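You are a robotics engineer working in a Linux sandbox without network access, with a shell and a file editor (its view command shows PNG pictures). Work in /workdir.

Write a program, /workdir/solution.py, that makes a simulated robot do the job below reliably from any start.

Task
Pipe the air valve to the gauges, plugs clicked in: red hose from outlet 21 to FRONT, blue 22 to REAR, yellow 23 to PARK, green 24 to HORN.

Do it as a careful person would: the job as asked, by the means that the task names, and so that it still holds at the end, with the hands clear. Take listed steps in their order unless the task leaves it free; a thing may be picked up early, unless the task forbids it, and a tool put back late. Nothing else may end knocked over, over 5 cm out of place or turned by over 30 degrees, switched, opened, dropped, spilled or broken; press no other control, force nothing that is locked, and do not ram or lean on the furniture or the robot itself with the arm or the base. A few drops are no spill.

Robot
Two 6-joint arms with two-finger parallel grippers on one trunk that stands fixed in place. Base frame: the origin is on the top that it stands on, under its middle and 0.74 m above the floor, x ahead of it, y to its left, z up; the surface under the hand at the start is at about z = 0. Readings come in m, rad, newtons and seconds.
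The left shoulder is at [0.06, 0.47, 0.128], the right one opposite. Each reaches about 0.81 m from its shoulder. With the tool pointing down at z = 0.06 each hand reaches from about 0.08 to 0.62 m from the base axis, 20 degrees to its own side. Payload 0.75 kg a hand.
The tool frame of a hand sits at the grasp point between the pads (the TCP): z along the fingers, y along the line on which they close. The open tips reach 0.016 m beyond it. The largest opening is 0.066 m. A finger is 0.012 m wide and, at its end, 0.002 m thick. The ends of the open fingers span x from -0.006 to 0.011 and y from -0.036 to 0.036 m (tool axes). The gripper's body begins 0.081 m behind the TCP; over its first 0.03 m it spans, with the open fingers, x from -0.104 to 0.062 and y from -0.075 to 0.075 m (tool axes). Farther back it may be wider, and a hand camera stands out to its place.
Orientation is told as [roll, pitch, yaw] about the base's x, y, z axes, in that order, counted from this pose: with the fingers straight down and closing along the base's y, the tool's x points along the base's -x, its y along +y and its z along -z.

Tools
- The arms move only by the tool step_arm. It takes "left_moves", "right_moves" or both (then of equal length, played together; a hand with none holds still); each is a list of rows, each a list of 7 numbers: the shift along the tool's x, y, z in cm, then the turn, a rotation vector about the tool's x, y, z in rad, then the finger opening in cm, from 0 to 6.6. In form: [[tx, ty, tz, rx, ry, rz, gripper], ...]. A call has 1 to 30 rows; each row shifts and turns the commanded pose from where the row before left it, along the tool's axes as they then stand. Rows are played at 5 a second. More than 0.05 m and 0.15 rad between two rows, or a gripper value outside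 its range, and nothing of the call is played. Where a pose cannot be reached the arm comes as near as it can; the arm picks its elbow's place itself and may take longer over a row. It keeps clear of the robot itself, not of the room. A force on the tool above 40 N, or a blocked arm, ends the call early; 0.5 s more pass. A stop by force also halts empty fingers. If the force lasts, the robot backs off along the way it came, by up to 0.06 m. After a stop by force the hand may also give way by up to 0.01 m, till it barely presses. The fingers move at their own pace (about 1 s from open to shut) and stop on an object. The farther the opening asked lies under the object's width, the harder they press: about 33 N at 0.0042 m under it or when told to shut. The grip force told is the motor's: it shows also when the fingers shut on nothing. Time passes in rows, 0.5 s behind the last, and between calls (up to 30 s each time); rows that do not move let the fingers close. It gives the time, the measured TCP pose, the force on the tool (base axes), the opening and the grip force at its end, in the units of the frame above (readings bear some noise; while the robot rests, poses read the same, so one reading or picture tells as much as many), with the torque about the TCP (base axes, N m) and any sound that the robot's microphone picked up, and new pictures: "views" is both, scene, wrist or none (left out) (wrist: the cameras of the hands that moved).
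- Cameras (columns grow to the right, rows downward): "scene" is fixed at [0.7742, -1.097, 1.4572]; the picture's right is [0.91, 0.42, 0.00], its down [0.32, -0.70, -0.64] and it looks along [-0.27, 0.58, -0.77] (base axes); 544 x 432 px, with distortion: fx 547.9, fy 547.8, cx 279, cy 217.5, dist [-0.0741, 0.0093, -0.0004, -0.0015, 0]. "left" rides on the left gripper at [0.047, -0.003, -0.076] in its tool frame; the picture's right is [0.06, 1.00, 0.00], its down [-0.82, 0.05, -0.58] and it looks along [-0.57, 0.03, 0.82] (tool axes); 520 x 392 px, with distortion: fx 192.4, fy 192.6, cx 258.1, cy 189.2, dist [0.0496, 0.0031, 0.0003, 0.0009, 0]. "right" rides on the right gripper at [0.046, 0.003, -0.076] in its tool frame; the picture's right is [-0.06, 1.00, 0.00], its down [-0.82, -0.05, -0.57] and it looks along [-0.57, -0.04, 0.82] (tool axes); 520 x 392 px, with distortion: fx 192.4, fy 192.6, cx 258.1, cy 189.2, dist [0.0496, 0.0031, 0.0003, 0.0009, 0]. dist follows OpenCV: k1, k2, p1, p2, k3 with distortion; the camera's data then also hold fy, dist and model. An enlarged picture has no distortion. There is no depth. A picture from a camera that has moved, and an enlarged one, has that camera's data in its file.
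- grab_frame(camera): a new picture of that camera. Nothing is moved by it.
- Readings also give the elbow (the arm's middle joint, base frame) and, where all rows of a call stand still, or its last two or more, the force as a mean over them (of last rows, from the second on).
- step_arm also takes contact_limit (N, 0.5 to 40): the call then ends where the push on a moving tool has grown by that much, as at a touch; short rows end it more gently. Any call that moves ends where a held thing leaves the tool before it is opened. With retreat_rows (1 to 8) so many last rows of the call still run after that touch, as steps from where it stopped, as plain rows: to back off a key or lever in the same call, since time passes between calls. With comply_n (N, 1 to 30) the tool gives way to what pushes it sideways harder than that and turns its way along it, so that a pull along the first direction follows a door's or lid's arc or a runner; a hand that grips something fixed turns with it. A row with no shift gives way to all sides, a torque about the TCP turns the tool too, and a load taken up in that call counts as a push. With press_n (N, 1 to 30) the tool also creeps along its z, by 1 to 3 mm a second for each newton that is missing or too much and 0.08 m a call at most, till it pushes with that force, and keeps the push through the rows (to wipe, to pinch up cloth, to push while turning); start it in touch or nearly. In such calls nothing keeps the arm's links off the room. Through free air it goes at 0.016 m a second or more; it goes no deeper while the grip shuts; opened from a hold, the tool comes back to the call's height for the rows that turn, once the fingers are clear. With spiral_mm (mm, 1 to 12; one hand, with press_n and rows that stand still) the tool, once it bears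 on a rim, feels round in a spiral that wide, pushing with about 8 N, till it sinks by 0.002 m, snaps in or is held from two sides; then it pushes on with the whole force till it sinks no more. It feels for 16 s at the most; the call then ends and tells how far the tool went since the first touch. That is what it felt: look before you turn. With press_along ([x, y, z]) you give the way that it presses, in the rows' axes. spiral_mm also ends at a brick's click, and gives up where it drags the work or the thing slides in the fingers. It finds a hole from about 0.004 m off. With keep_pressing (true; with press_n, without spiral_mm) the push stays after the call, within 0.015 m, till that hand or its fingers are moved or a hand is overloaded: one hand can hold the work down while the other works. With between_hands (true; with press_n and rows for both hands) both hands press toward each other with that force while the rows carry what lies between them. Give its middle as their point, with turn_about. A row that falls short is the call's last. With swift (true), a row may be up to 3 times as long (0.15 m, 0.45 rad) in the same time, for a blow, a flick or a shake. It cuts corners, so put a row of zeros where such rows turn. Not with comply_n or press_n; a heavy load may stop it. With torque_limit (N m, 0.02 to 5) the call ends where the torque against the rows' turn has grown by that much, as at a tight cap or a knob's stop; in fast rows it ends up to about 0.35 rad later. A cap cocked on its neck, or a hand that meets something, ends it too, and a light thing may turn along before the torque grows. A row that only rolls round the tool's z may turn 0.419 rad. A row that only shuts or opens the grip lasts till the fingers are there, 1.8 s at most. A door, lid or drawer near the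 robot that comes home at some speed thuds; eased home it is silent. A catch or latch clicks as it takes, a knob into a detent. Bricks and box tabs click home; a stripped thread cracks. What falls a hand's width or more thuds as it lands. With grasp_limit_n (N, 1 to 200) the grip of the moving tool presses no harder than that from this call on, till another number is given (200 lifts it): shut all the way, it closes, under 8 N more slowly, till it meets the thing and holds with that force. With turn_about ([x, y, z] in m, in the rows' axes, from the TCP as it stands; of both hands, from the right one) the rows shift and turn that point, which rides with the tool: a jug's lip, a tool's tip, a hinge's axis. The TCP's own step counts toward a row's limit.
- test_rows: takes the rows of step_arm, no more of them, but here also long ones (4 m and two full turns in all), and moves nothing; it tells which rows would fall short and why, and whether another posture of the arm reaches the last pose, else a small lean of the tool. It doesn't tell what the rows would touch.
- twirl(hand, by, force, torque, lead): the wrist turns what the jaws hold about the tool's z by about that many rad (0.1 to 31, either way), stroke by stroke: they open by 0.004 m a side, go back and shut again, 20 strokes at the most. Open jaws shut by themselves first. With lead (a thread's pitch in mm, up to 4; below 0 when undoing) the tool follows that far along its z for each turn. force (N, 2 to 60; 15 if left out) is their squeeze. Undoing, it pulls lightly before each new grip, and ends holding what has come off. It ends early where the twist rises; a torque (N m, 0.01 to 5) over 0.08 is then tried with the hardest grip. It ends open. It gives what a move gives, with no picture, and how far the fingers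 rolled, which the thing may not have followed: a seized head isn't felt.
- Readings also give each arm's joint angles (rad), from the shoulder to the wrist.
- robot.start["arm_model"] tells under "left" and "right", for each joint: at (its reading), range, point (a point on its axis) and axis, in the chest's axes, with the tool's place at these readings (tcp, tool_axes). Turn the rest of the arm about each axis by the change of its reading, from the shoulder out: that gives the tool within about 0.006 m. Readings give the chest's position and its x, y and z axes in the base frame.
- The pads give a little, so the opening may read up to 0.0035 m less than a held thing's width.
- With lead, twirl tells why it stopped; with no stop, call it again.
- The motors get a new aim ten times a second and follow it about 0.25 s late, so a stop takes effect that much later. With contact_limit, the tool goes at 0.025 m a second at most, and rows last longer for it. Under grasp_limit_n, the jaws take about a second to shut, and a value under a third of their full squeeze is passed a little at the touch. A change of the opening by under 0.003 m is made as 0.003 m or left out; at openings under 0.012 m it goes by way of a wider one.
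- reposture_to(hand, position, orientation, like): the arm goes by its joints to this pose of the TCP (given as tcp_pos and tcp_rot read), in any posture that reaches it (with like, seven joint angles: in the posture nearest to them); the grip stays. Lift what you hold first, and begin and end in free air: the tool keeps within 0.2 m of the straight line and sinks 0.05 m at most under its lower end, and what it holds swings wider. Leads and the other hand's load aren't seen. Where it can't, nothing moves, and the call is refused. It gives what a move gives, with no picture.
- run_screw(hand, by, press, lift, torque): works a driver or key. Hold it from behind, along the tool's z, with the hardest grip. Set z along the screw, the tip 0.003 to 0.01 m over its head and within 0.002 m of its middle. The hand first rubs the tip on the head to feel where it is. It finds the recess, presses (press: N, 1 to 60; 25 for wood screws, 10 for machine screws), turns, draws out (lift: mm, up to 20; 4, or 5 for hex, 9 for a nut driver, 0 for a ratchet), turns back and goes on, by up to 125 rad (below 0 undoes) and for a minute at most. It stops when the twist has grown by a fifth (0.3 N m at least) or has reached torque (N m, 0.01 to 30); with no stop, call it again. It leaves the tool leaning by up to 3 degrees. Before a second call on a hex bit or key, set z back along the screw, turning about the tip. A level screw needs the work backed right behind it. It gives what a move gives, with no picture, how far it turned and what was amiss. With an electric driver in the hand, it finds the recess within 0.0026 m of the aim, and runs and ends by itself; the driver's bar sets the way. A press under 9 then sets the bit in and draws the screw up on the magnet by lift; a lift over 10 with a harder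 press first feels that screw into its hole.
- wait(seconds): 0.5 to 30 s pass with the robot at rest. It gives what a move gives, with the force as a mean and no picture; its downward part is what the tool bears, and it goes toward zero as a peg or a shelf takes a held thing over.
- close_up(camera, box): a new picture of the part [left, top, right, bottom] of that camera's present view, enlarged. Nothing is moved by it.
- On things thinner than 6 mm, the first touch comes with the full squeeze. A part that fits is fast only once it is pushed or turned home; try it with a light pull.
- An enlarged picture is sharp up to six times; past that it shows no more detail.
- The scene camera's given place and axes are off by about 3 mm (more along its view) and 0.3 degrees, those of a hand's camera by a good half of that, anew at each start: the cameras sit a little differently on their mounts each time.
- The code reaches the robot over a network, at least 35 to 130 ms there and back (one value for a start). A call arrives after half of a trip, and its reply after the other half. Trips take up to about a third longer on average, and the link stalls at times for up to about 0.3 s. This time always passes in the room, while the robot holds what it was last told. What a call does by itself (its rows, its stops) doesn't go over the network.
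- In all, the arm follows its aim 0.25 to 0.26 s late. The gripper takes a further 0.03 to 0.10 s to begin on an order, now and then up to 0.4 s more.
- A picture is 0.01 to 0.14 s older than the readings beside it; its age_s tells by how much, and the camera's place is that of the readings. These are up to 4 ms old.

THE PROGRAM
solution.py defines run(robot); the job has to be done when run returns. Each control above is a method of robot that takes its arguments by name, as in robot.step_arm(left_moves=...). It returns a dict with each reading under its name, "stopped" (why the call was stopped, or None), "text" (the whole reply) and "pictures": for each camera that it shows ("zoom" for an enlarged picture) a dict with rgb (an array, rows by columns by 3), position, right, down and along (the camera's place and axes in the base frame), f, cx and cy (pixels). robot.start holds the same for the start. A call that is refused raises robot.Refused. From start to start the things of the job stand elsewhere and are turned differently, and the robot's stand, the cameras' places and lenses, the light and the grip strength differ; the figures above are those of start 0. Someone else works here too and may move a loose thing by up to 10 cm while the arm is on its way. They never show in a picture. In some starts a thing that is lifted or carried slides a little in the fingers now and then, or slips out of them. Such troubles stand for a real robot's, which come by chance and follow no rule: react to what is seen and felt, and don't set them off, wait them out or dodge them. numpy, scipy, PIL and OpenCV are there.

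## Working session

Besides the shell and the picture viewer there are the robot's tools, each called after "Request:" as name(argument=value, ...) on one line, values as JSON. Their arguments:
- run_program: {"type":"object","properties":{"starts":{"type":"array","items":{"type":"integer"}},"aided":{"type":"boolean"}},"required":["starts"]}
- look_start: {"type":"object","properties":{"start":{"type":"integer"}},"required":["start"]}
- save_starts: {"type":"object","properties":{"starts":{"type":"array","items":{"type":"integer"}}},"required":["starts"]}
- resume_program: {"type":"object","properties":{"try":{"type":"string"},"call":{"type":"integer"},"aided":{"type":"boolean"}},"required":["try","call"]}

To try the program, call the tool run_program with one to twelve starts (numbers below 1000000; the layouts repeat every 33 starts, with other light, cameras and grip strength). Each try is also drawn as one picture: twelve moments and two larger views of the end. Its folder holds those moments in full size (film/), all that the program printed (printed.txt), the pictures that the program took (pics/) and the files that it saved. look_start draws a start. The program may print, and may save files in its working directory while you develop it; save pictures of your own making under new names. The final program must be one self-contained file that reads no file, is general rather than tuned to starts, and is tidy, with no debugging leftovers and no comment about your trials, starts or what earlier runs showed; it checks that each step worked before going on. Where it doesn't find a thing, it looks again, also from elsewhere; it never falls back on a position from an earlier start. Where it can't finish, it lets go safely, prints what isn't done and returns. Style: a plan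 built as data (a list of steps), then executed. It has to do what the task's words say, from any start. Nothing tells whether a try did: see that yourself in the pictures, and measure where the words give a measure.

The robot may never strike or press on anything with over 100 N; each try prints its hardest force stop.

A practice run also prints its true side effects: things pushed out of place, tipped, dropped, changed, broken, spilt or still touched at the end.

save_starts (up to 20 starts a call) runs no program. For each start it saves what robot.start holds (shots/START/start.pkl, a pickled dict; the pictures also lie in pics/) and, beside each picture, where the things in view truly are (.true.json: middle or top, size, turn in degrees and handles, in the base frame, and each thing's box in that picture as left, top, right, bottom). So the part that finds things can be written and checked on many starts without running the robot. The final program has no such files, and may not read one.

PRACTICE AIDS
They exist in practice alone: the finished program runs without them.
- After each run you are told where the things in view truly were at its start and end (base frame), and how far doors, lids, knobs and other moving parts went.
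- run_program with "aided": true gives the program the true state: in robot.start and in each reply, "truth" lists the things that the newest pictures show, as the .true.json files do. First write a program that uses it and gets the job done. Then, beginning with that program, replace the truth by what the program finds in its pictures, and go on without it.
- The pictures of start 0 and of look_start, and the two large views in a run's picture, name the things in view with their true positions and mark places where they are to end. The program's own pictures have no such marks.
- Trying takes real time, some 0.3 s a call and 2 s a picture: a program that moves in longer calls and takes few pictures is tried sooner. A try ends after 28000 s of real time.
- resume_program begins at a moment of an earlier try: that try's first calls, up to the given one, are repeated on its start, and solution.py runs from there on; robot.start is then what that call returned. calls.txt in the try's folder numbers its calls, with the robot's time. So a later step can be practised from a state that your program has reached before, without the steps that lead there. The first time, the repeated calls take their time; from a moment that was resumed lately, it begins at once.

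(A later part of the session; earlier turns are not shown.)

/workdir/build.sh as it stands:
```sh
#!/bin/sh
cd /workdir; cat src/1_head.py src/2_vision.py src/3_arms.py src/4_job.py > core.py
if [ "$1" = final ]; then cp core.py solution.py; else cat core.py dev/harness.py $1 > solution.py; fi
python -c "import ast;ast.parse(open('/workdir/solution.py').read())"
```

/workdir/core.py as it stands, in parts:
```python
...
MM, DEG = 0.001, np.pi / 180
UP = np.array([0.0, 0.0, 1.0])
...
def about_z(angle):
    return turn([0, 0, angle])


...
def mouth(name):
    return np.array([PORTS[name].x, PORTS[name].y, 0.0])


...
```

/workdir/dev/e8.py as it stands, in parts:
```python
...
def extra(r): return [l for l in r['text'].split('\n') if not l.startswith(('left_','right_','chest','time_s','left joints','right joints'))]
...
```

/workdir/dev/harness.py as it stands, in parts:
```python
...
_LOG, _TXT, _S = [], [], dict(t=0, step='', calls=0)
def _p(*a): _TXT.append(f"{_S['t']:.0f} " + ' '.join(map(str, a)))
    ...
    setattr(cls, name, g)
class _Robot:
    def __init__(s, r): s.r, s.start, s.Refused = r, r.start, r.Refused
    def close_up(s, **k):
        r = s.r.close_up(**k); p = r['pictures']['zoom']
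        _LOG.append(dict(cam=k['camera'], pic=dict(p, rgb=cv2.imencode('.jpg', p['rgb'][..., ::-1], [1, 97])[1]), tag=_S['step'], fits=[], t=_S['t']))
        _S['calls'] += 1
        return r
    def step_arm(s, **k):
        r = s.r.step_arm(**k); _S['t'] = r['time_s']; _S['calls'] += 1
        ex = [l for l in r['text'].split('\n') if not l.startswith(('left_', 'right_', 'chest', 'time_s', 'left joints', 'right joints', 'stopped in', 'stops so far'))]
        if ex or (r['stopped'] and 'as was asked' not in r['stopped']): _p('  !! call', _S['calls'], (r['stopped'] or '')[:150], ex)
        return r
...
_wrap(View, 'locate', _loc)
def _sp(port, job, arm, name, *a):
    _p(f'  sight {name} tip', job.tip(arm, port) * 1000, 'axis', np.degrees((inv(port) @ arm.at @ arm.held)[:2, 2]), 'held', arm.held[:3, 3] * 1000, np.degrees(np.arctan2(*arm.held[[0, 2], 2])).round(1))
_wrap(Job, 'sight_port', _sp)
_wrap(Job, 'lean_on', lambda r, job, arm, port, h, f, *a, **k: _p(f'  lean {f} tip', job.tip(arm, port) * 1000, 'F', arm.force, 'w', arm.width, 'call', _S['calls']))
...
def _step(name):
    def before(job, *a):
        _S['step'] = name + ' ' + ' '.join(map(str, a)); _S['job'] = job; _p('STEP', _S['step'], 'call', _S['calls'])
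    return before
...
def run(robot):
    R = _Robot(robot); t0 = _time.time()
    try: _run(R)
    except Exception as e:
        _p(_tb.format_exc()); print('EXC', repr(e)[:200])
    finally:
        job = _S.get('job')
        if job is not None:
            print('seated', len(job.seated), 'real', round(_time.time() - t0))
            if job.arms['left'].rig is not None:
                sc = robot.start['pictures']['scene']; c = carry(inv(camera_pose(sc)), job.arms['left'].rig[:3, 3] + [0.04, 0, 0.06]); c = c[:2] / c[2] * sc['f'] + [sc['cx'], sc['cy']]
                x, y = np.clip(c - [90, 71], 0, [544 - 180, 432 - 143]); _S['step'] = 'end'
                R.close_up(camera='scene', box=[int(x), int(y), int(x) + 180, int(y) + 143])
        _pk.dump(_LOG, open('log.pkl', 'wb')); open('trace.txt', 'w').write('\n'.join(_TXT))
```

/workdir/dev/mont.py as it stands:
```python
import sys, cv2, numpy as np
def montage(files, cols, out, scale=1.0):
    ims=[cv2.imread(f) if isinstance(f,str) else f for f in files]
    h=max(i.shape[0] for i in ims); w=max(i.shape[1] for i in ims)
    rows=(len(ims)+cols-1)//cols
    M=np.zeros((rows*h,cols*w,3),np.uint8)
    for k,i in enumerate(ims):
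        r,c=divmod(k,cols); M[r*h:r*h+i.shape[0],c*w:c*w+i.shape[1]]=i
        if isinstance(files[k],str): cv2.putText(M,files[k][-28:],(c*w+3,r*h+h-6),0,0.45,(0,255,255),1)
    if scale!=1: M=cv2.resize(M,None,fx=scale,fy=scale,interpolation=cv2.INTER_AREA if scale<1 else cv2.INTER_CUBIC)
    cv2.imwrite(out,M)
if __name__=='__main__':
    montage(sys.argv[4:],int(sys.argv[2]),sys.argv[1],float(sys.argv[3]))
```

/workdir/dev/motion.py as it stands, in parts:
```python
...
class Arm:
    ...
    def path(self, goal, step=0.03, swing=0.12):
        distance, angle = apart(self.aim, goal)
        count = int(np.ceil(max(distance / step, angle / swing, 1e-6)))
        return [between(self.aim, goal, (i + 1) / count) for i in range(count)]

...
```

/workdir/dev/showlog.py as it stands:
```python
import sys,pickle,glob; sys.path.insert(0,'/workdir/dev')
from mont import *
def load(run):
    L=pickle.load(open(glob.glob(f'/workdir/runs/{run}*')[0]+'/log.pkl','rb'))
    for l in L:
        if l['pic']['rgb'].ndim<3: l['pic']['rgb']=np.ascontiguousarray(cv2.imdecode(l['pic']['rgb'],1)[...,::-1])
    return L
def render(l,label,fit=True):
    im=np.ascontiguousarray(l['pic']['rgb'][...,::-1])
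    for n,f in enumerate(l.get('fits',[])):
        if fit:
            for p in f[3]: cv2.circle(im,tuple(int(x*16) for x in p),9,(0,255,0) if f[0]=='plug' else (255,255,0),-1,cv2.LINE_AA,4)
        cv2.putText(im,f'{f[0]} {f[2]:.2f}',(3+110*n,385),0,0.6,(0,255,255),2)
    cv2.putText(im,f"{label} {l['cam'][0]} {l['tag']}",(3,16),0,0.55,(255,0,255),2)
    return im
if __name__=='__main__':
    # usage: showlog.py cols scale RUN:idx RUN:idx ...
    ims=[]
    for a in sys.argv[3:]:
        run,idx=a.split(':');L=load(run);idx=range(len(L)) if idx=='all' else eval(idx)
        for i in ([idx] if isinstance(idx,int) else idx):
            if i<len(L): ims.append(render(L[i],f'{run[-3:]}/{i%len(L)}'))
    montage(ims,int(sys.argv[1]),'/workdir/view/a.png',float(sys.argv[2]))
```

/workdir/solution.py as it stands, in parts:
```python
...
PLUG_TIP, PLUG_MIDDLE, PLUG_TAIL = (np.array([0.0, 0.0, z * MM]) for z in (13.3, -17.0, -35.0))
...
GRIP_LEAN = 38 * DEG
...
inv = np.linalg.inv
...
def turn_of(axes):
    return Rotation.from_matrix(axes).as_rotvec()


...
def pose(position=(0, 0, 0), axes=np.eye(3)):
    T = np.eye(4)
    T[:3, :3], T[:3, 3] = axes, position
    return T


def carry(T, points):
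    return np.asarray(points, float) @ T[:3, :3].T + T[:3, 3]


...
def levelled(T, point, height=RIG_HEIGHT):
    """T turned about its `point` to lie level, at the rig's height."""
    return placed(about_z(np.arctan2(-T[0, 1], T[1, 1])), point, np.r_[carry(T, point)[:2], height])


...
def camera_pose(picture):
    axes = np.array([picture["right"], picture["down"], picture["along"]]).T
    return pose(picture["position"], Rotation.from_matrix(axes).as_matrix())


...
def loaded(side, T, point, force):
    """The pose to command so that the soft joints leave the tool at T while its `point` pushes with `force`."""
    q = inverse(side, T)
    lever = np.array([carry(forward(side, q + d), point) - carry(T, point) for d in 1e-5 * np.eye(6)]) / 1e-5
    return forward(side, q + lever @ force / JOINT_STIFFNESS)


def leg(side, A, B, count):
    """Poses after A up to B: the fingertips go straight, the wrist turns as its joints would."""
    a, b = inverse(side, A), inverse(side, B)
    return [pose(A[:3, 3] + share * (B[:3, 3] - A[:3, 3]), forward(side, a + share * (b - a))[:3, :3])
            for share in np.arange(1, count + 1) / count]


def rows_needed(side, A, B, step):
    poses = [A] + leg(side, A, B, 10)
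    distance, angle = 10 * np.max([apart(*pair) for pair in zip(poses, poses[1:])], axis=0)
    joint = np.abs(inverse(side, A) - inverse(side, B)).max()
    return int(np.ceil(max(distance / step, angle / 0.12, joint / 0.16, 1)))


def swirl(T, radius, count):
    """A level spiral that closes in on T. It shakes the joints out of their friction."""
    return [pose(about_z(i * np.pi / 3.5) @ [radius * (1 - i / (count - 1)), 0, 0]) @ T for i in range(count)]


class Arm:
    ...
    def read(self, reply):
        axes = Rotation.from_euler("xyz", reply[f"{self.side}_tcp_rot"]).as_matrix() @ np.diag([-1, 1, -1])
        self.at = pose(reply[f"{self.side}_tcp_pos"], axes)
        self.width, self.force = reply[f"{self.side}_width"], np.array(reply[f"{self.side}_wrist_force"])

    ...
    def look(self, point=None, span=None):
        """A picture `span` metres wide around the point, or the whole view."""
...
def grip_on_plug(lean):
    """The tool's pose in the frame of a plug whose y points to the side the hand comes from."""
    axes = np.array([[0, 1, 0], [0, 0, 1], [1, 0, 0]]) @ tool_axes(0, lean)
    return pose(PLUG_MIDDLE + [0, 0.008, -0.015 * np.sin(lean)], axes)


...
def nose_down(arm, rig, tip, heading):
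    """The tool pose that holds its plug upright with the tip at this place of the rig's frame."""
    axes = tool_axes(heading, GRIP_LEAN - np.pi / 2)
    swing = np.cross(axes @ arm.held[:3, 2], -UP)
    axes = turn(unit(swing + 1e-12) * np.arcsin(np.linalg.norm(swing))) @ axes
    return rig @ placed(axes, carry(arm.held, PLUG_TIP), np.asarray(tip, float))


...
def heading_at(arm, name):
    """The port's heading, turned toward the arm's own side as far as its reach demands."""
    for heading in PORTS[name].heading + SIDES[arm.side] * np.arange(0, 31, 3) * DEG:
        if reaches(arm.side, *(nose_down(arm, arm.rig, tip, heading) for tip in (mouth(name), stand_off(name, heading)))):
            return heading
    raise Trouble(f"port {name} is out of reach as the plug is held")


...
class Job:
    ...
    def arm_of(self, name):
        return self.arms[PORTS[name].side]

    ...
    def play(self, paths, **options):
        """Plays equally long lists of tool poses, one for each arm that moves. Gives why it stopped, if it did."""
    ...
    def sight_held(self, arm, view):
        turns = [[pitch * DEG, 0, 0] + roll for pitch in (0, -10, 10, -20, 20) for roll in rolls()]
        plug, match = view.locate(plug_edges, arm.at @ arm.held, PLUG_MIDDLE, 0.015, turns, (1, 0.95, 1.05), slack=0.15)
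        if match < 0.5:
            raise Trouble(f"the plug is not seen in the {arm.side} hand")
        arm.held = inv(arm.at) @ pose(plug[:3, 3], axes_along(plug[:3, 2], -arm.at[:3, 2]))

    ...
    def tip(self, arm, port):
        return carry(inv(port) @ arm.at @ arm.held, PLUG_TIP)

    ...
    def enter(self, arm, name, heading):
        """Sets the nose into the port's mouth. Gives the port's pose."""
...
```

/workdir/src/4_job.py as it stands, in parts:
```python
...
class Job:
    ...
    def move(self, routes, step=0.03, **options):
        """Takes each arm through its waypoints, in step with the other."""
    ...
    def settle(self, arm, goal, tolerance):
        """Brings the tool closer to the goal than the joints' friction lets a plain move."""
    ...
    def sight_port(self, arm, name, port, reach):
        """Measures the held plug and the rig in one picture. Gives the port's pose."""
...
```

View /workdir/view/a.png

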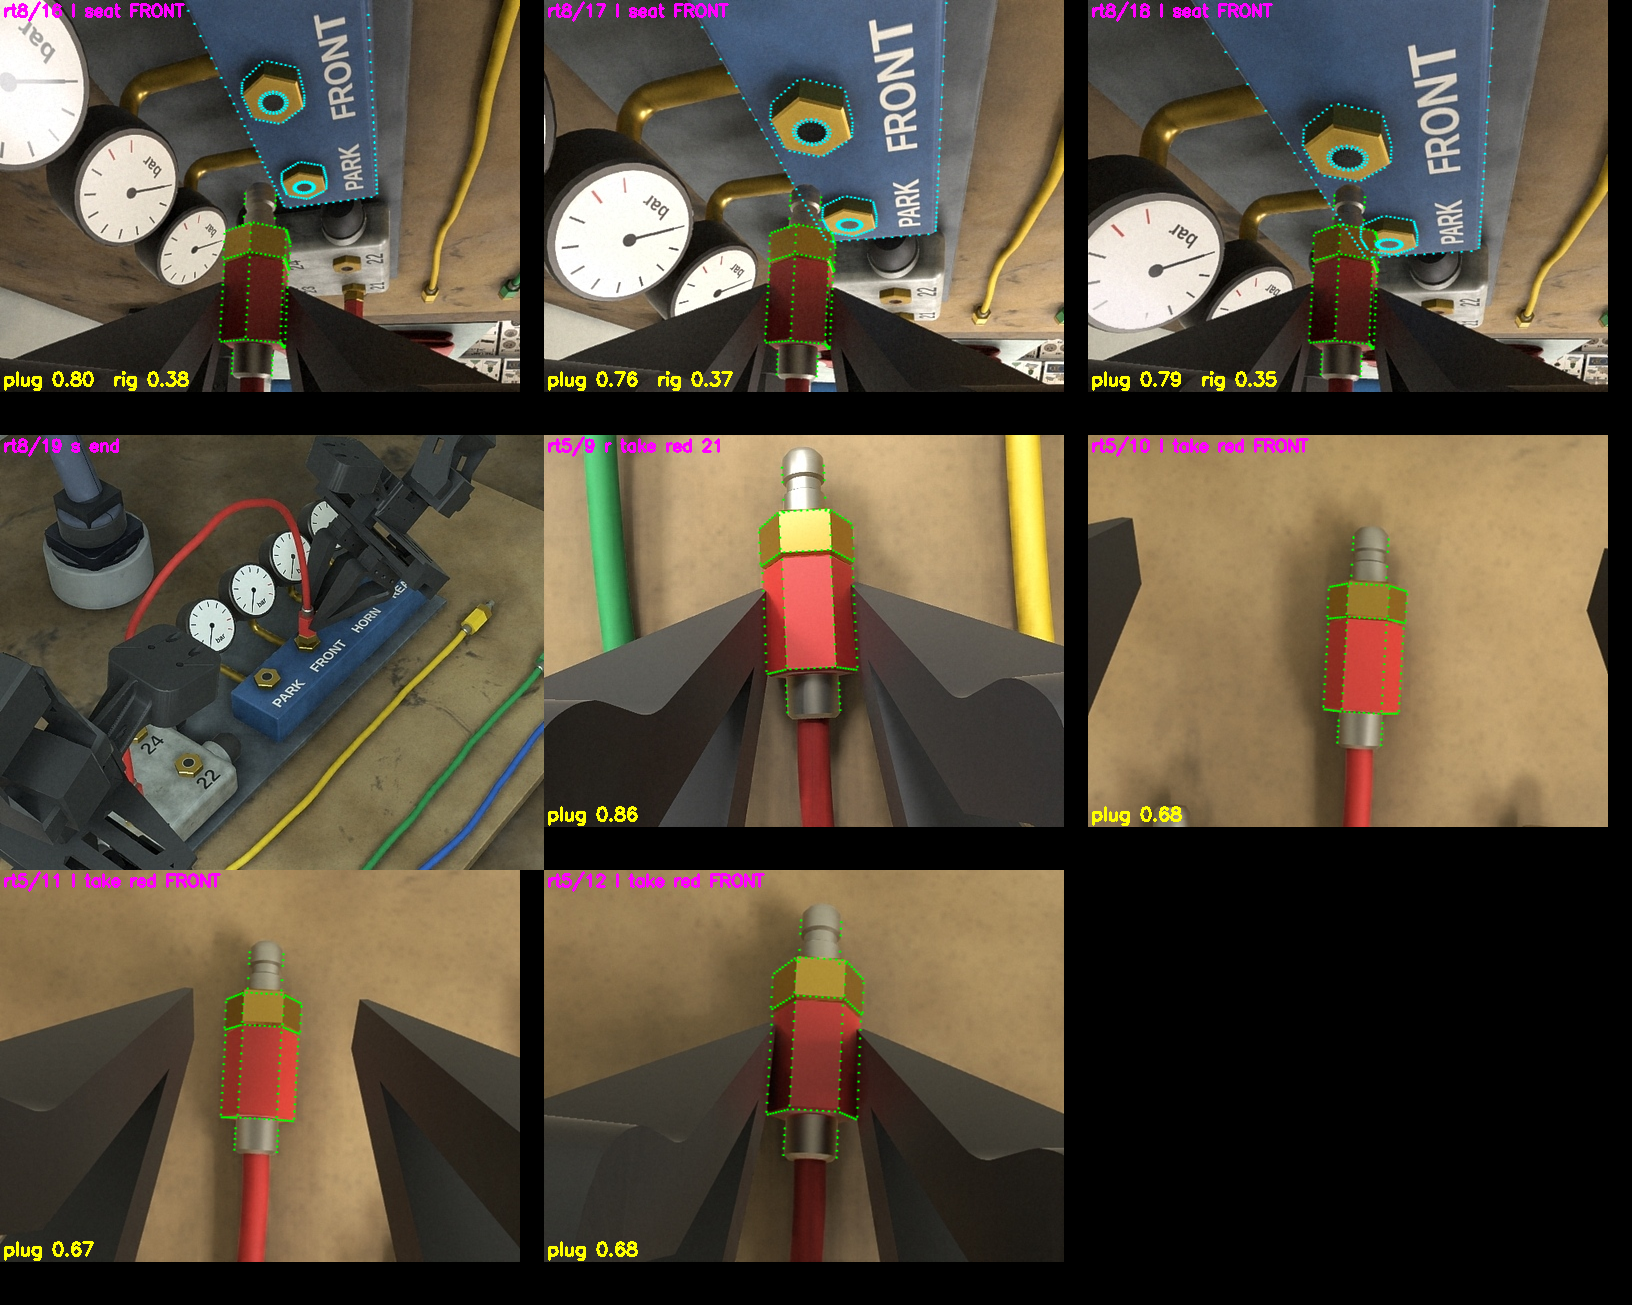

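```bash
cd /workdir && sed -n 44,50p runs/019_start8/calls.txt | cut -c1-150 && python - <<'EOF'
p='dev/harness.py'; s=open(p).read()
s=s.replace("""    def __init__(s, r): s.r, s.start, s.Refused = r, r.start, r.Refused
""","""    def __init__(s, r):
        s.r, s.start, s.Refused = r, dict(r.start), r.Refused
        if _S.get('resume'): s.start['pictures'] = _S['resume']['pictures']
""")
s=s.replace("""        r = s.r.step_arm(**k); _S['t'] = r['time_s']; _S['calls'] += 1
""","""        r = s.r.step_arm(**k); _S['t'] = r['time_s']; _S['calls'] += 1; _snap()
""")
s=s.replace("class _Robot:","""_STATE = {}
_KEYS = ('aim', 'opening', 'mount', 'rig', 'held')
def _snap():
    job = _S.get('job')
    if job is not None:
        _STATE[_S['calls']] = dict(arms={a.side: {k: getattr(a, k) for k in _KEYS} for a in job.arms.values()}, seated=set(job.seated), plugs={a.side: p for a, p in job.plugs.items()}, step=_S['step'], port=_S.get('port'))
def _restore(robot):
    job = Job(robot); st = _S['resume']; _S['job'] = job
    for side, d in st['arms'].items():
        for k, v in d.items():
            if v is not None or k != 'aim': setattr(job.arms[side], k, v)
    job.seated = set(st['seated']); job.plugs = {job.arms[s]: p for s, p in st['plugs'].items()}
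    return job
class _Robot:""")
s=s.replace("""        _S['step'] = name + ' ' + ' '.join(map(str, a)); _S['job'] = job; _p(""","""        _S['step'] = name + ' ' + ' '.join(map(str, a)); _S['job'] = job; _snap(); _p(""")
s=s.replace("sc = robot.start['pictures']['scene']","sc = R.start['pictures']['scene']")
s=s.replace("_pk.dump(_LOG, open('log.pkl', 'wb'));","_pk.dump(_LOG, open('log.pkl', 'wb')); _STATE['pictures'] = {c: {k: (np.zeros(v.shape[:2] + (0,), np.uint8) if k == 'rgb' else v) for k, v in p.items()} for c, p in R.start['pictures'].items()}; _pk.dump(_STATE, open('state.pkl', 'wb'));")
s=s.replace("def _sp(port, job, arm, name, *a):\n","def _sp(port, job, arm, name, *a):\n    _S['port'] = port\n")
open(p,'w').write(s)
EOF
cat > dev/resume.py <<'EOF'
# usage: resume.py RUN CALL [script.py]  -> builds solution.py for resume_program
import sys,pickle,glob,base64,subprocess
run,call=sys.argv[1],int(sys.argv[2])
S=pickle.load(open(glob.glob(f'/workdir/runs/{run}*')[0]+'/state.pkl','rb'))
st=dict(S[max(k for k in S if k!='pictures' and k<=call)],pictures=S['pictures'])
print(st['step'],st['seated'])
body=open(sys.argv[3]).read() if len(sys.argv)>3 else ''
open('/tmp/extra.py','w').write(f"import base64\n_S['resume']=_pk.loads(base64.b64decode({base64.b64encode(pickle.dumps(st))!r}))\n_S['calls']={call}\n"+body)
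subprocess.run(['/workdir/build.sh','/tmp/extra.py'])
EOF
cat > dev/mk019.py <<'EOF'
import sys; sys.path.insert(0,'/workdir/dev')
from h1 import *
from showlog import load
L=load('019_start8'); st=pickle.load(open('/workdir/shots/8/start.pkl','rb'))
pics={c:{k:(np.zeros(v.shape[:2]+(0,),np.uint8) if k=='rgb' else v) for k,v in p.items()} for c,p in st['pictures'].items()}
arms={}
for side,i in (('right',15),('left',18)):
    at=pose(st[side+'_tcp_pos'],Rotation.from_euler('xyz',st[side+'_tcp_rot']).as_matrix()@np.diag([-1,1,-1]))
    f=[f for f in L[i]['fits'] if f[0]=='rig'][0]
    arms[side]=dict(aim=None,opening=0 if side=='left' else 2.6,mount=inv(at)@camera_pose(st['pictures'][side]),rig=levelled(f[1],f[5],carry(f[1],f[5])[2]),held=inv(grip_on_plug(GRIP_LEAN)) if side=='left' else None)
pickle.dump({48:dict(arms=arms,seated={'21'},plugs={},step='seat FRONT',port=None),'pictures':pics},open('/workdir/runs/019_start8/state.pkl','wb'))
EOF
python dev/mk019.py
cat > dev/x1.py <<'EOF'
def _run(R):
    job=_restore(R); name='FRONT'; arm=job.arm_of(name); heading=heading_at(arm,name)
    port=job.enter(arm,name,heading)
    side=np.zeros(3)
    def push(f,side,r=0.004):
        goal=nose_down(arm,port,(0,0,min(job.tip(arm,port)[2],0)),heading)
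        aim=loaded(arm.side,goal,carry(arm.held,PLUG_TIP),-f*port[:3,2]+side)
        job.play({arm:leg(arm.side,arm.aim,aim,rows_needed(arm.side,arm.aim,aim,0.01))+swirl(aim,r,12)+[aim]*3})
        _p(f'push {f} side',side,'tip',job.tip(arm,port)*1000,'F',arm.force,'w',arm.width,'rot',np.degrees(turn_of(arm.at[:3,:3]@goal[:3,:3].T)),'call',_S['calls'])
    for f in (9,13,17,20,23,26,29,32,35):
        push(f,side)
        if job.snapped: break
        F=arm.force-port[:3,2]*(port[:3,2]@arm.force)
        side=side+0.5*F
        v=arm.look(carry(arm.at@arm.held,PLUG_TIP),0.135); h=arm.held.copy(); job.sight_held(arm,v)
        _p('   held tip shift',(carry(inv(h)@arm.held,PLUG_TIP)-PLUG_TIP)*1000,'rot',np.degrees(turn_of((inv(h)@arm.held)[:3,:3]))); arm.held=h
EOF
python dev/resume.py 019_start8 48 dev/x1.py
```

```text
44 92.4 s step_arm
45 95.5 s step_arm
46 96.9 s step_arm
47 98.3 s step_arm
48 102.5 s step_arm
49 102.6 s close_up
50 105.1 s step_arm
Traceback (most recent call last):
  File "/workdir/dev/mk019.py", line 10, in <module>
    arms[side]=dict(aim=None,opening=0 if side=='left' else 2.6,mount=inv(at)@camera_pose(st['pictures'][side]),rig=levelled(f[1],f[5],carry(f[1],f[5])[2]),held=inv(grip_on_plug(GRIP_LEAN)) if side=='left' else None)
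                                                                                                                                                                     ^^^^^^^^^^^^
NameError: name 'grip_on_plug' is not defined
Traceback (most recent call last):
  File "/workdir/dev/resume.py", line 4, in <module>
    S=pickle.load(open(glob.glob(f'/workdir/runs/{run}*')[0]+'/state.pkl','rb'))
                  ~~~~^^^^^^^^^^^^^^^^^^^^^^^^^^^^^^^^^^^^^^^^^^^^^^^^^^^^^^^^^
FileNotFoundError: [Errno 2] No such file or directory: '/workdir/runs/019_start8/state.pkl'
```

Request:
resume_program(try="019_start8", call=48)

```text
start 8: the program ran to its end; ended at 103 s after 0 calls; force stops 0; side effects: air red hose b is still touched; picture: runs/020_start8/film.png
truly, at the start (base frame, m): red air hose middle [0.378, -0.034, 0.016]; red hose plug middle [0.383, -0.287, 0.019], turned -88.0 degrees; red hose plug middle [0.375, 0.22, 0.019], turned -87.0 degrees; blue air hose middle [0.458, -0.033, 0.016]; blue hose plug middle [0.463, -0.286, 0.019], turned -88.0 degrees; blue hose plug middle [0.455, 0.221, 0.019], turned -88.0 degrees; yellow air hose middle [0.339, -0.098, 0.016]; yellow hose plug middle [0.344, -0.352, 0.019], turned -88.0 degrees; yellow hose plug middle [0.336, 0.155, 0.019], turned -88.0 degrees; green air hose middle [0.419, -0.097, 0.016]; green hose plug middle [0.424, -0.351, 0.019], turned -88.0 degrees; green hose plug middle [0.416, 0.156, 0.019], turned -88.0 degrees; air valve test rig middle [0.233, -0.068, 0.058], turned 91.0 degrees; air valve job board middle [0.321, -0.067, 0.006], turned 91.0 degrees
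truly, at the end (base frame, m): red air hose middle [0.261, -0.098, 0.222]; red hose plug middle [0.268, -0.217, 0.07], turned 99.0 degrees; red hose plug middle [0.263, 0.042, 0.139], turned 54.0 degrees; blue air hose middle [0.458, -0.033, 0.016]; blue hose plug middle [0.463, -0.286, 0.019], turned -87.0 degrees; blue hose plug middle [0.455, 0.221, 0.019], turned -90.0 degrees; yellow air hose middle [0.339, -0.098, 0.016]; yellow hose plug middle [0.344, -0.352, 0.019], turned -88.0 degrees; yellow hose plug middle [0.336, 0.155, 0.019], turned -90.0 degrees; green air hose middle [0.419, -0.097, 0.016]; green hose plug middle [0.424, -0.351, 0.019], turned -88.0 degrees; green hose plug middle [0.416, 0.156, 0.019], turned -90.0 degrees; air valve test rig middle [0.233, -0.068, 0.058], turned 91.0 degrees; air valve job board middle [0.321, -0.067, 0.006], turned 91.0 degrees
EXC KeyError('right')
```

```bash
cd /workdir && cat $(ls -d runs/* | tail -1)/trace.txt | cut -c1-200
```

```text
0 Traceback (most recent call last):
  File "solution.py", line 867, in run
    try: _run(R)
         ~~~~^^^
  File "solution.py", line 808, in run
    job = Job(robot)
  File "solution.py", line 520, in __init__
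    self.arms = {side: Arm(robot, side) for side in SIDES}
                       ~~~^^^^^^^^^^^^^
  File "solution.py", line 414, in __init__
    self.lens = robot.start["pictures"][side]
                ~~~~~~~~~~~~~~~~~~~~~~~^^^^^^
KeyError: 'right'
```

```bash
cd /workdir && sed -i "2s#.*#exec(''.join(open(f'/workdir/src/{n}.py').read() for n in ('1_head','2_vision','3_arms','4_job')))#" dev/h1.py && python dev/mk019.py && python dev/resume.py 019_start8 48 dev/x1.py
```

```text
seat FRONT {'21'}
```

Request:
resume_program(try="019_start8", call=48)

```text
start 8: the program ran to its end; ended at 170 s after 27 calls; force stops 0; side effects: air red hose b is still touched; picture: runs/021_start8/film.png
truly, at the start (base frame, m): red air hose middle [0.378, -0.034, 0.016]; red hose plug middle [0.383, -0.287, 0.019], turned -88.0 degrees; red hose plug middle [0.375, 0.22, 0.019], turned -87.0 degrees; blue air hose middle [0.458, -0.033, 0.016]; blue hose plug middle [0.463, -0.286, 0.019], turned -88.0 degrees; blue hose plug middle [0.455, 0.221, 0.019], turned -88.0 degrees; yellow air hose middle [0.339, -0.098, 0.016]; yellow hose plug middle [0.344, -0.352, 0.019], turned -88.0 degrees; yellow hose plug middle [0.336, 0.155, 0.019], turned -88.0 degrees; green air hose middle [0.419, -0.097, 0.016]; green hose plug middle [0.424, -0.351, 0.019], turned -88.0 degrees; green hose plug middle [0.416, 0.156, 0.019], turned -88.0 degrees; air valve test rig middle [0.233, -0.068, 0.058], turned 91.0 degrees; air valve job board middle [0.321, -0.067, 0.006], turned 91.0 degrees
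truly, at the end (base frame, m): red air hose middle [0.259, -0.103, 0.194]; red hose plug middle [0.268, -0.218, 0.07], turned 100.0 degrees; red hose plug middle [0.254, 0.008, 0.07], turned 40.0 degrees; blue air hose middle [0.458, -0.032, 0.016]; blue hose plug middle [0.463, -0.286, 0.019], turned -85.0 degrees; blue hose plug middle [0.455, 0.221, 0.019], turned -91.0 degrees; yellow air hose middle [0.338, -0.098, 0.016]; yellow hose plug middle [0.338, -0.351, 0.019], turned -88.0 degrees; yellow hose plug middle [0.336, 0.156, 0.019], turned -91.0 degrees; green air hose middle [0.419, -0.097, 0.016]; green hose plug middle [0.424, -0.351, 0.019], turned -86.0 degrees; green hose plug middle [0.416, 0.156, 0.019], turned -91.0 degrees; air valve test rig middle [0.233, -0.068, 0.058], turned 91.0 degrees; air valve job board middle [0.321, -0.067, 0.006], turned 91.0 degrees
seated 1 real 144
```

```bash
cd /workdir && cat $(ls -d runs/* | tail -1)/trace.txt | cut -c1-200
```

```text
0     pic 0 plug q 0.82 d [-0.1  0.1 -1.1] rot [ -3.6   1.6 -15.9]
0     pic 0 rig q 0.38 d [ 0.1 -0.1  2.3] rot [ 0.5  0.5 -0.2]
0   sight FRONT tip [ 7.7 32.6 52.5] axis [ 0.6 -0.9] held [15.9 -0.1 24.1] 48.0
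105     moved left [-0.8  3.  -0.7]
105     pic 1 plug q 0.73 d [0.2 0.6 0.4] rot [  2.   -0.1 -16. ]
105     pic 1 rig q 0.37 d [-0.3 -0.1 -1.7] rot [-0.1 -0.2  0.2]
105   sight FRONT tip [ 0.7  5.  21.3] axis [0.5 2.2] held [16.4 -0.2 22.8] 50.1
115   settled [-0.2  0.5 -0.4] 0.3
115     pic 2 plug q 0.86 d [-0.3 -1.  -0.6] rot [ -1.6   0.2 -16.2]
115     pic 2 rig q 0.36 d [ 0.3  0.1 -0.8] rot [-0.2 -0.1 -0. ]
115   sight FRONT tip [-1.  -1.2  7. ] axis [-0.6 -1.2] held [15.9 -0.1 24.3] 48.7
121   lean 3 tip [ 2.   1.9 -1.6] F [-0.6  1.7  0.6] w 0.0145 call 56
125   lean 5 tip [ 1.6  0.4 -1.6] F [ 0.5 -0.3  3.1] w 0.0145 call 57
130   lean 6 tip [ 1.6 -0.  -1.6] F [0.8 0.4 5.3] w 0.0145 call 58
135   lean 7 tip [ 1.1  1.2 -1.7] F [1.1 1.7 5.5] w 0.0145 call 59
136     moved left [-1.1  2.2 -8.7]
136     pic 3 plug q 0.81 d [0.3 1.  0.6] rot [  1.7  -0.4 -17.1]
136     pic 3 rig q 0.35 d [-0.4 -0.2  0.6] rot [ 0.1 -0.3  0.1]
136   sight FRONT tip [ 0.2  4.6 11.5] axis [0.4 2.3] held [16.5  0.  22.7] 50.6
143   settled [ 0.6 -0.2 -0.1] 0.2
143     pic 4 plug q 0.83 d [-0.1 -0.1 -0.1] rot [  0.3   0.1 -17.2]
143     pic 4 rig q 0.36 d [ 0.4  0.2 -0.4] rot [-0.1 -0.   0. ]
143   sight FRONT tip [ 0.4 -0.3  7.6] axis [-0.   0.3] held [16.5 -0.  22.8] 50.9
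149   lean 3 tip [ 0.3  1.1 -3.1] F [-0.8 -0.5  0.7] w 0.0145 call 65
153 push 9 side [0. 0. 0.] tip [ 0.2  0.9 -8.1] F [ 1.5 -3.1  5.9] w 0.0135 rot [ 0.5 -0.1 -0. ] call 66
153     pic 5 plug q 0.83 d [-0.5 -1.6 -0.1] rot [ -2.7   0.3 -31.3]
153    held tip shift [-0.1 -3.2  0.1] rot [ 2.9 -0.2  0.2]
157 push 13 side [ 0.8 -1.5 -0. ] tip [ 0.6  0.5 -9.9] F [ 0.2  0.7 12.3] w 0.0132 rot [ 0.1 -0.2 -0. ] call 68
157     pic 6 plug q 0.83 d [-0.6 -1.6 -0.1] rot [ -2.1   0.6 -31.2]
157    held tip shift [ 0.2 -2.9  0.1] rot [ 2.4  0.4 -0.3]
161 push 17 side [ 0.9 -1.2 -0. ] tip [  0.5   0.8 -10.2] F [ 0.  -1.2 17.2] w 0.0132 rot [ 0.2 -0.3 -0.2] call 70
161     pic 7 plug q 0.84 d [-0.7 -2.  -0.3] rot [ -1.3   0.6 -30.8]
161    held tip shift [ 0.2 -2.9  0.2] rot [ 1.6  0.3 -0.3]
166 push 20 side [ 0.9 -1.7 -0. ] tip [  0.6   0.8 -10.6] F [-1.   0.7 19.9] w 0.0132 rot [ 0.1 -0.2 -0.4] call 72
166     pic 8 plug q 0.84 d [-0.6 -1.6 -0.1] rot [ -2.3   0.7 -30.9]
166    held tip shift [ 0.2 -3.   0. ] rot [ 2.5  0.4 -0.4]
170   !! call 74  ['heard: snap']
170 push 23 side [ 0.4 -1.3 -0. ] tip [  0.4   0.9 -14.5] F [ 1.2 -3.6 19.6] w 0.0132 rot [ 0.4 -0.4 -0.3] call 74
```

```bash
cd /workdir && cat > dev/x2.py <<'EOF'
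def _run(R):
    job=_restore(R); name='FRONT'; arm=job.arm_of(name); heading=heading_at(arm,name)
    port=job.sight_port(arm,name,arm.rig@pose(mouth(name)),0.035)
    job.move({arm:[nose_down(arm,port,0.012*UP,heading)]},step=0.015)
    port=job.sight_port(arm,name,port,0.012)
    job.settle(arm,nose_down(arm,port,0.007*UP,heading),0.0015)
    port=job.sight_port(arm,name,port,0.004)
    def aim_at(off,z,f):
        return loaded(arm.side,nose_down(arm,port,(*off,z),heading),carry(arm.held,PLUG_TIP),-f*port[:3,2])
    def rep(tag): 
        t=job.tip(arm,port)*1000; _p(tag,'tip',t,'F',arm.force,'w',arm.width); return t[2]<-2.6
    for off in np.array([(0,0),(2,0),(-2,0),(0,2.5),(0,-2.5),(3,3),(-3,-3),(3,-3),(-3,3)])*MM:
        job.settle(arm,nose_down(arm,port,(*off,0.005),heading),0.0015)
        _p('OFF',off*1000)
        n=16; path=leg(arm.side,arm.aim,aim_at(off,0,3),n)
        job.play({arm:[pose(about_z(i*np.pi/3.5)@[0.004*min(1,2-2*i/(n-1)),0,0])@T for i,T in enumerate(path)]})
        if rep(' helix'): continue
        for f,r,rows in ((4,0.006,15),(5,0.009,22),(6,0.012,29)):
            job.play({arm:swirl(aim_at(off,min(0,job.tip(arm,port)[2]),f),r,rows)})
            if rep(f' swirl {f} {r}'): break
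        job.move({arm:[nose_down(arm,port,(*job.tip(arm,port)[:2],0.01),heading)]},step=0.01)
    job.sight_port(arm,name,port,0.008)
EOF
python dev/resume.py 019_start8 48 dev/x2.py
```

```text
seat FRONT {'21'}
```

Request:
resume_program(try="019_start8", call=48)

```text
start 8: the program ran to its end; ended at 304 s after 66 calls; force stops 0; side effects: air red hose b is still touched; picture: runs/022_start8/film.png
truly, at the start (base frame, m): red air hose middle [0.378, -0.034, 0.016]; red hose plug middle [0.383, -0.287, 0.019], turned -88.0 degrees; red hose plug middle [0.375, 0.22, 0.019], turned -87.0 degrees; blue air hose middle [0.458, -0.033, 0.016]; blue hose plug middle [0.463, -0.286, 0.019], turned -88.0 degrees; blue hose plug middle [0.455, 0.221, 0.019], turned -88.0 degrees; yellow air hose middle [0.339, -0.098, 0.016]; yellow hose plug middle [0.344, -0.352, 0.019], turned -88.0 degrees; yellow hose plug middle [0.336, 0.155, 0.019], turned -88.0 degrees; green air hose middle [0.419, -0.097, 0.016]; green hose plug middle [0.424, -0.351, 0.019], turned -88.0 degrees; green hose plug middle [0.416, 0.156, 0.019], turned -88.0 degrees; air valve test rig middle [0.233, -0.068, 0.058], turned 91.0 degrees; air valve job board middle [0.321, -0.067, 0.006], turned 91.0 degrees
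truly, at the end (base frame, m): red air hose middle [0.259, -0.102, 0.202]; red hose plug middle [0.268, -0.218, 0.07], turned 100.0 degrees; red hose plug middle [0.252, 0.011, 0.088], turned 42.0 degrees; blue air hose middle [0.458, -0.033, 0.016]; blue hose plug middle [0.463, -0.286, 0.019], turned -88.0 degrees; blue hose plug middle [0.455, 0.221, 0.019], turned -89.0 degrees; yellow air hose middle [0.339, -0.098, 0.016]; yellow hose plug middle [0.344, -0.352, 0.019], turned -89.0 degrees; yellow hose plug middle [0.336, 0.155, 0.019], turned -88.0 degrees; green air hose middle [0.419, -0.097, 0.016]; green hose plug middle [0.424, -0.351, 0.019], turned -89.0 degrees; green hose plug middle [0.416, 0.156, 0.019], turned -88.0 degrees; air valve test rig middle [0.233, -0.068, 0.058], turned 91.0 degrees; air valve job board middle [0.321, -0.067, 0.006], turned 91.0 degrees
seated 1 real 438
```

```bash
cd /workdir && cat $(ls -d runs/* | tail -1)/trace.txt | grep -v "moved\|pic" | cut -c1-200
```

```text
0   sight FRONT tip [ 7.7 32.6 52.5] axis [ 0.6 -0.9] held [15.9 -0.1 24.1] 48.0
105   sight FRONT tip [ 0.5  4.5 13.3] axis [0.2 2.8] held [16.4 -0.2 23. ] 50.7
118   settled [ 0.8 -0.8  2.5] 0.4
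118   sight FRONT tip [ 0.9 -0.9 10.1] axis [ 0.5 -0.6] held [16.4 -0.1 23. ] 50.4
121   settled [-0.8  0.1  0.2] 0.2
121 OFF [0. 0.]
125  helix tip [ 1.2  1.9 -1. ] F [-0.3  0.7  2. ] w 0.0145
128  swirl 4 0.006 tip [ 2.3  0.4 -1.1] F [ 1.1 -0.1  4.2] w 0.0145
134  swirl 5 0.009 tip [ 0.9  1.6 -6. ] F [ 0.7 -1.4  4. ] w 0.0132
138   settled [ 0.7  0.4 -1. ] 0.3
138 OFF [2. 0.]
141  helix tip [ 0.6  2.3 -3.1] F [-1.5  2.5  2.8] w 0.0132
150   settled [0.3 0.4 0.9] 0.4
150 OFF [-2.  0.]
154  helix tip [-1.4  1.1 -0.7] F [-0.9 -0.1  0.6] w 0.0132
158  swirl 4 0.006 tip [ 0.8  2.5 -4.7] F [-0.3  1.7  0.6] w 0.0132
168   settled [ 0.9  0.5 -0.1] 0.1
168 OFF [0.  2.5]
171  helix tip [ 3.2  5.6 -1.4] F [0.  0.  0.5] w 0.0132
175  swirl 4 0.006 tip [ 3.1  3.3 -1.6] F [-0.4  0.7  3.7] w 0.0132
180  swirl 5 0.009 tip [ 0.7  2.8 -5.4] F [ 1.8 -2.5  1. ] w 0.0132
187   settled [-1.2  0.1 -0.4] 0.3
187 OFF [ 0.  -2.5]
191  helix tip [ 2.  -1.2 -1.6] F [0.  1.2 3. ] w 0.0132
194  swirl 4 0.006 tip [ 3.  -2.3 -1.6] F [0.1 1.  5.7] w 0.0132
199  swirl 5 0.009 tip [ 0.4  0.2 -8.1] F [-0.2  1.9  2.3] w 0.0135
213   settled [ 0.1 -0.2  0.3] 0.3
213 OFF [3. 3.]
216  helix tip [ 4.7  4.7 -1.4] F [1.1 0.6 1.9] w 0.0132
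220  swirl 4 0.006 tip [ 5.8  3.4 -1.5] F [-0.1 -0.8  5. ] w 0.0132
225  swirl 5 0.009 tip [ 5.5  3.7 -1.5] F [-0.1  1.9  6.3] w 0.0132
231  swirl 6 0.012 tip [ 0.9  3.8 -7.6] F [ 0.5 -2.1  2.4] w 0.0132
245   settled [ 0.5  1.2 -0.4] 0.2
245 OFF [-3. -3.]
248  helix tip [-1.8 -0.9 -2. ] F [-0.4  1.5  2.5] w 0.0132
252  swirl 4 0.006 tip [-0.9 -3.  -2. ] F [ 0.4 -0.4  4.9] w 0.0132
257  swirl 5 0.009 tip [-0.  -0.  -6.8] F [0.4 1.8 1.8] w 0.0132
261   settled [ 0.2 -0.7  0.7] 0.4
261 OFF [ 3. -3.]
265  helix tip [ 1.8 -1.6 -2.1] F [-0.6  1.6  2.6] w 0.0132
268  swirl 4 0.006 tip [ 3.2 -2.7 -1.9] F [-0.9 -0.7  4.9] w 0.0132
274  swirl 5 0.009 tip [-0.3 -1.2 -5.8] F [-1.4  1.5  4.1] w 0.0132
284   settled [-0.1  0.4  0. ] 0.2
284 OFF [-3.  3.]
287  helix tip [-2.3  4.2  0. ] F [-0.4  0.   0. ] w 0.0132
291  swirl 4 0.006 tip [-2.  3. -2.] F [ 1.5 -0.1  1.6] w 0.0132
296  swirl 5 0.009 tip [-1.6  2.5 -2.3] F [ 1.  -1.3  4.1] w 0.0132
302  swirl 6 0.012 tip [ 0.5  3.8 -5.8] F [ 1.4 -0.7  2.5] w 0.0132
303   sight FRONT tip [-3.2  0.5  4. ] axis [-1.7 -6.1] held [13.   0.2 25.4] 43.6
```

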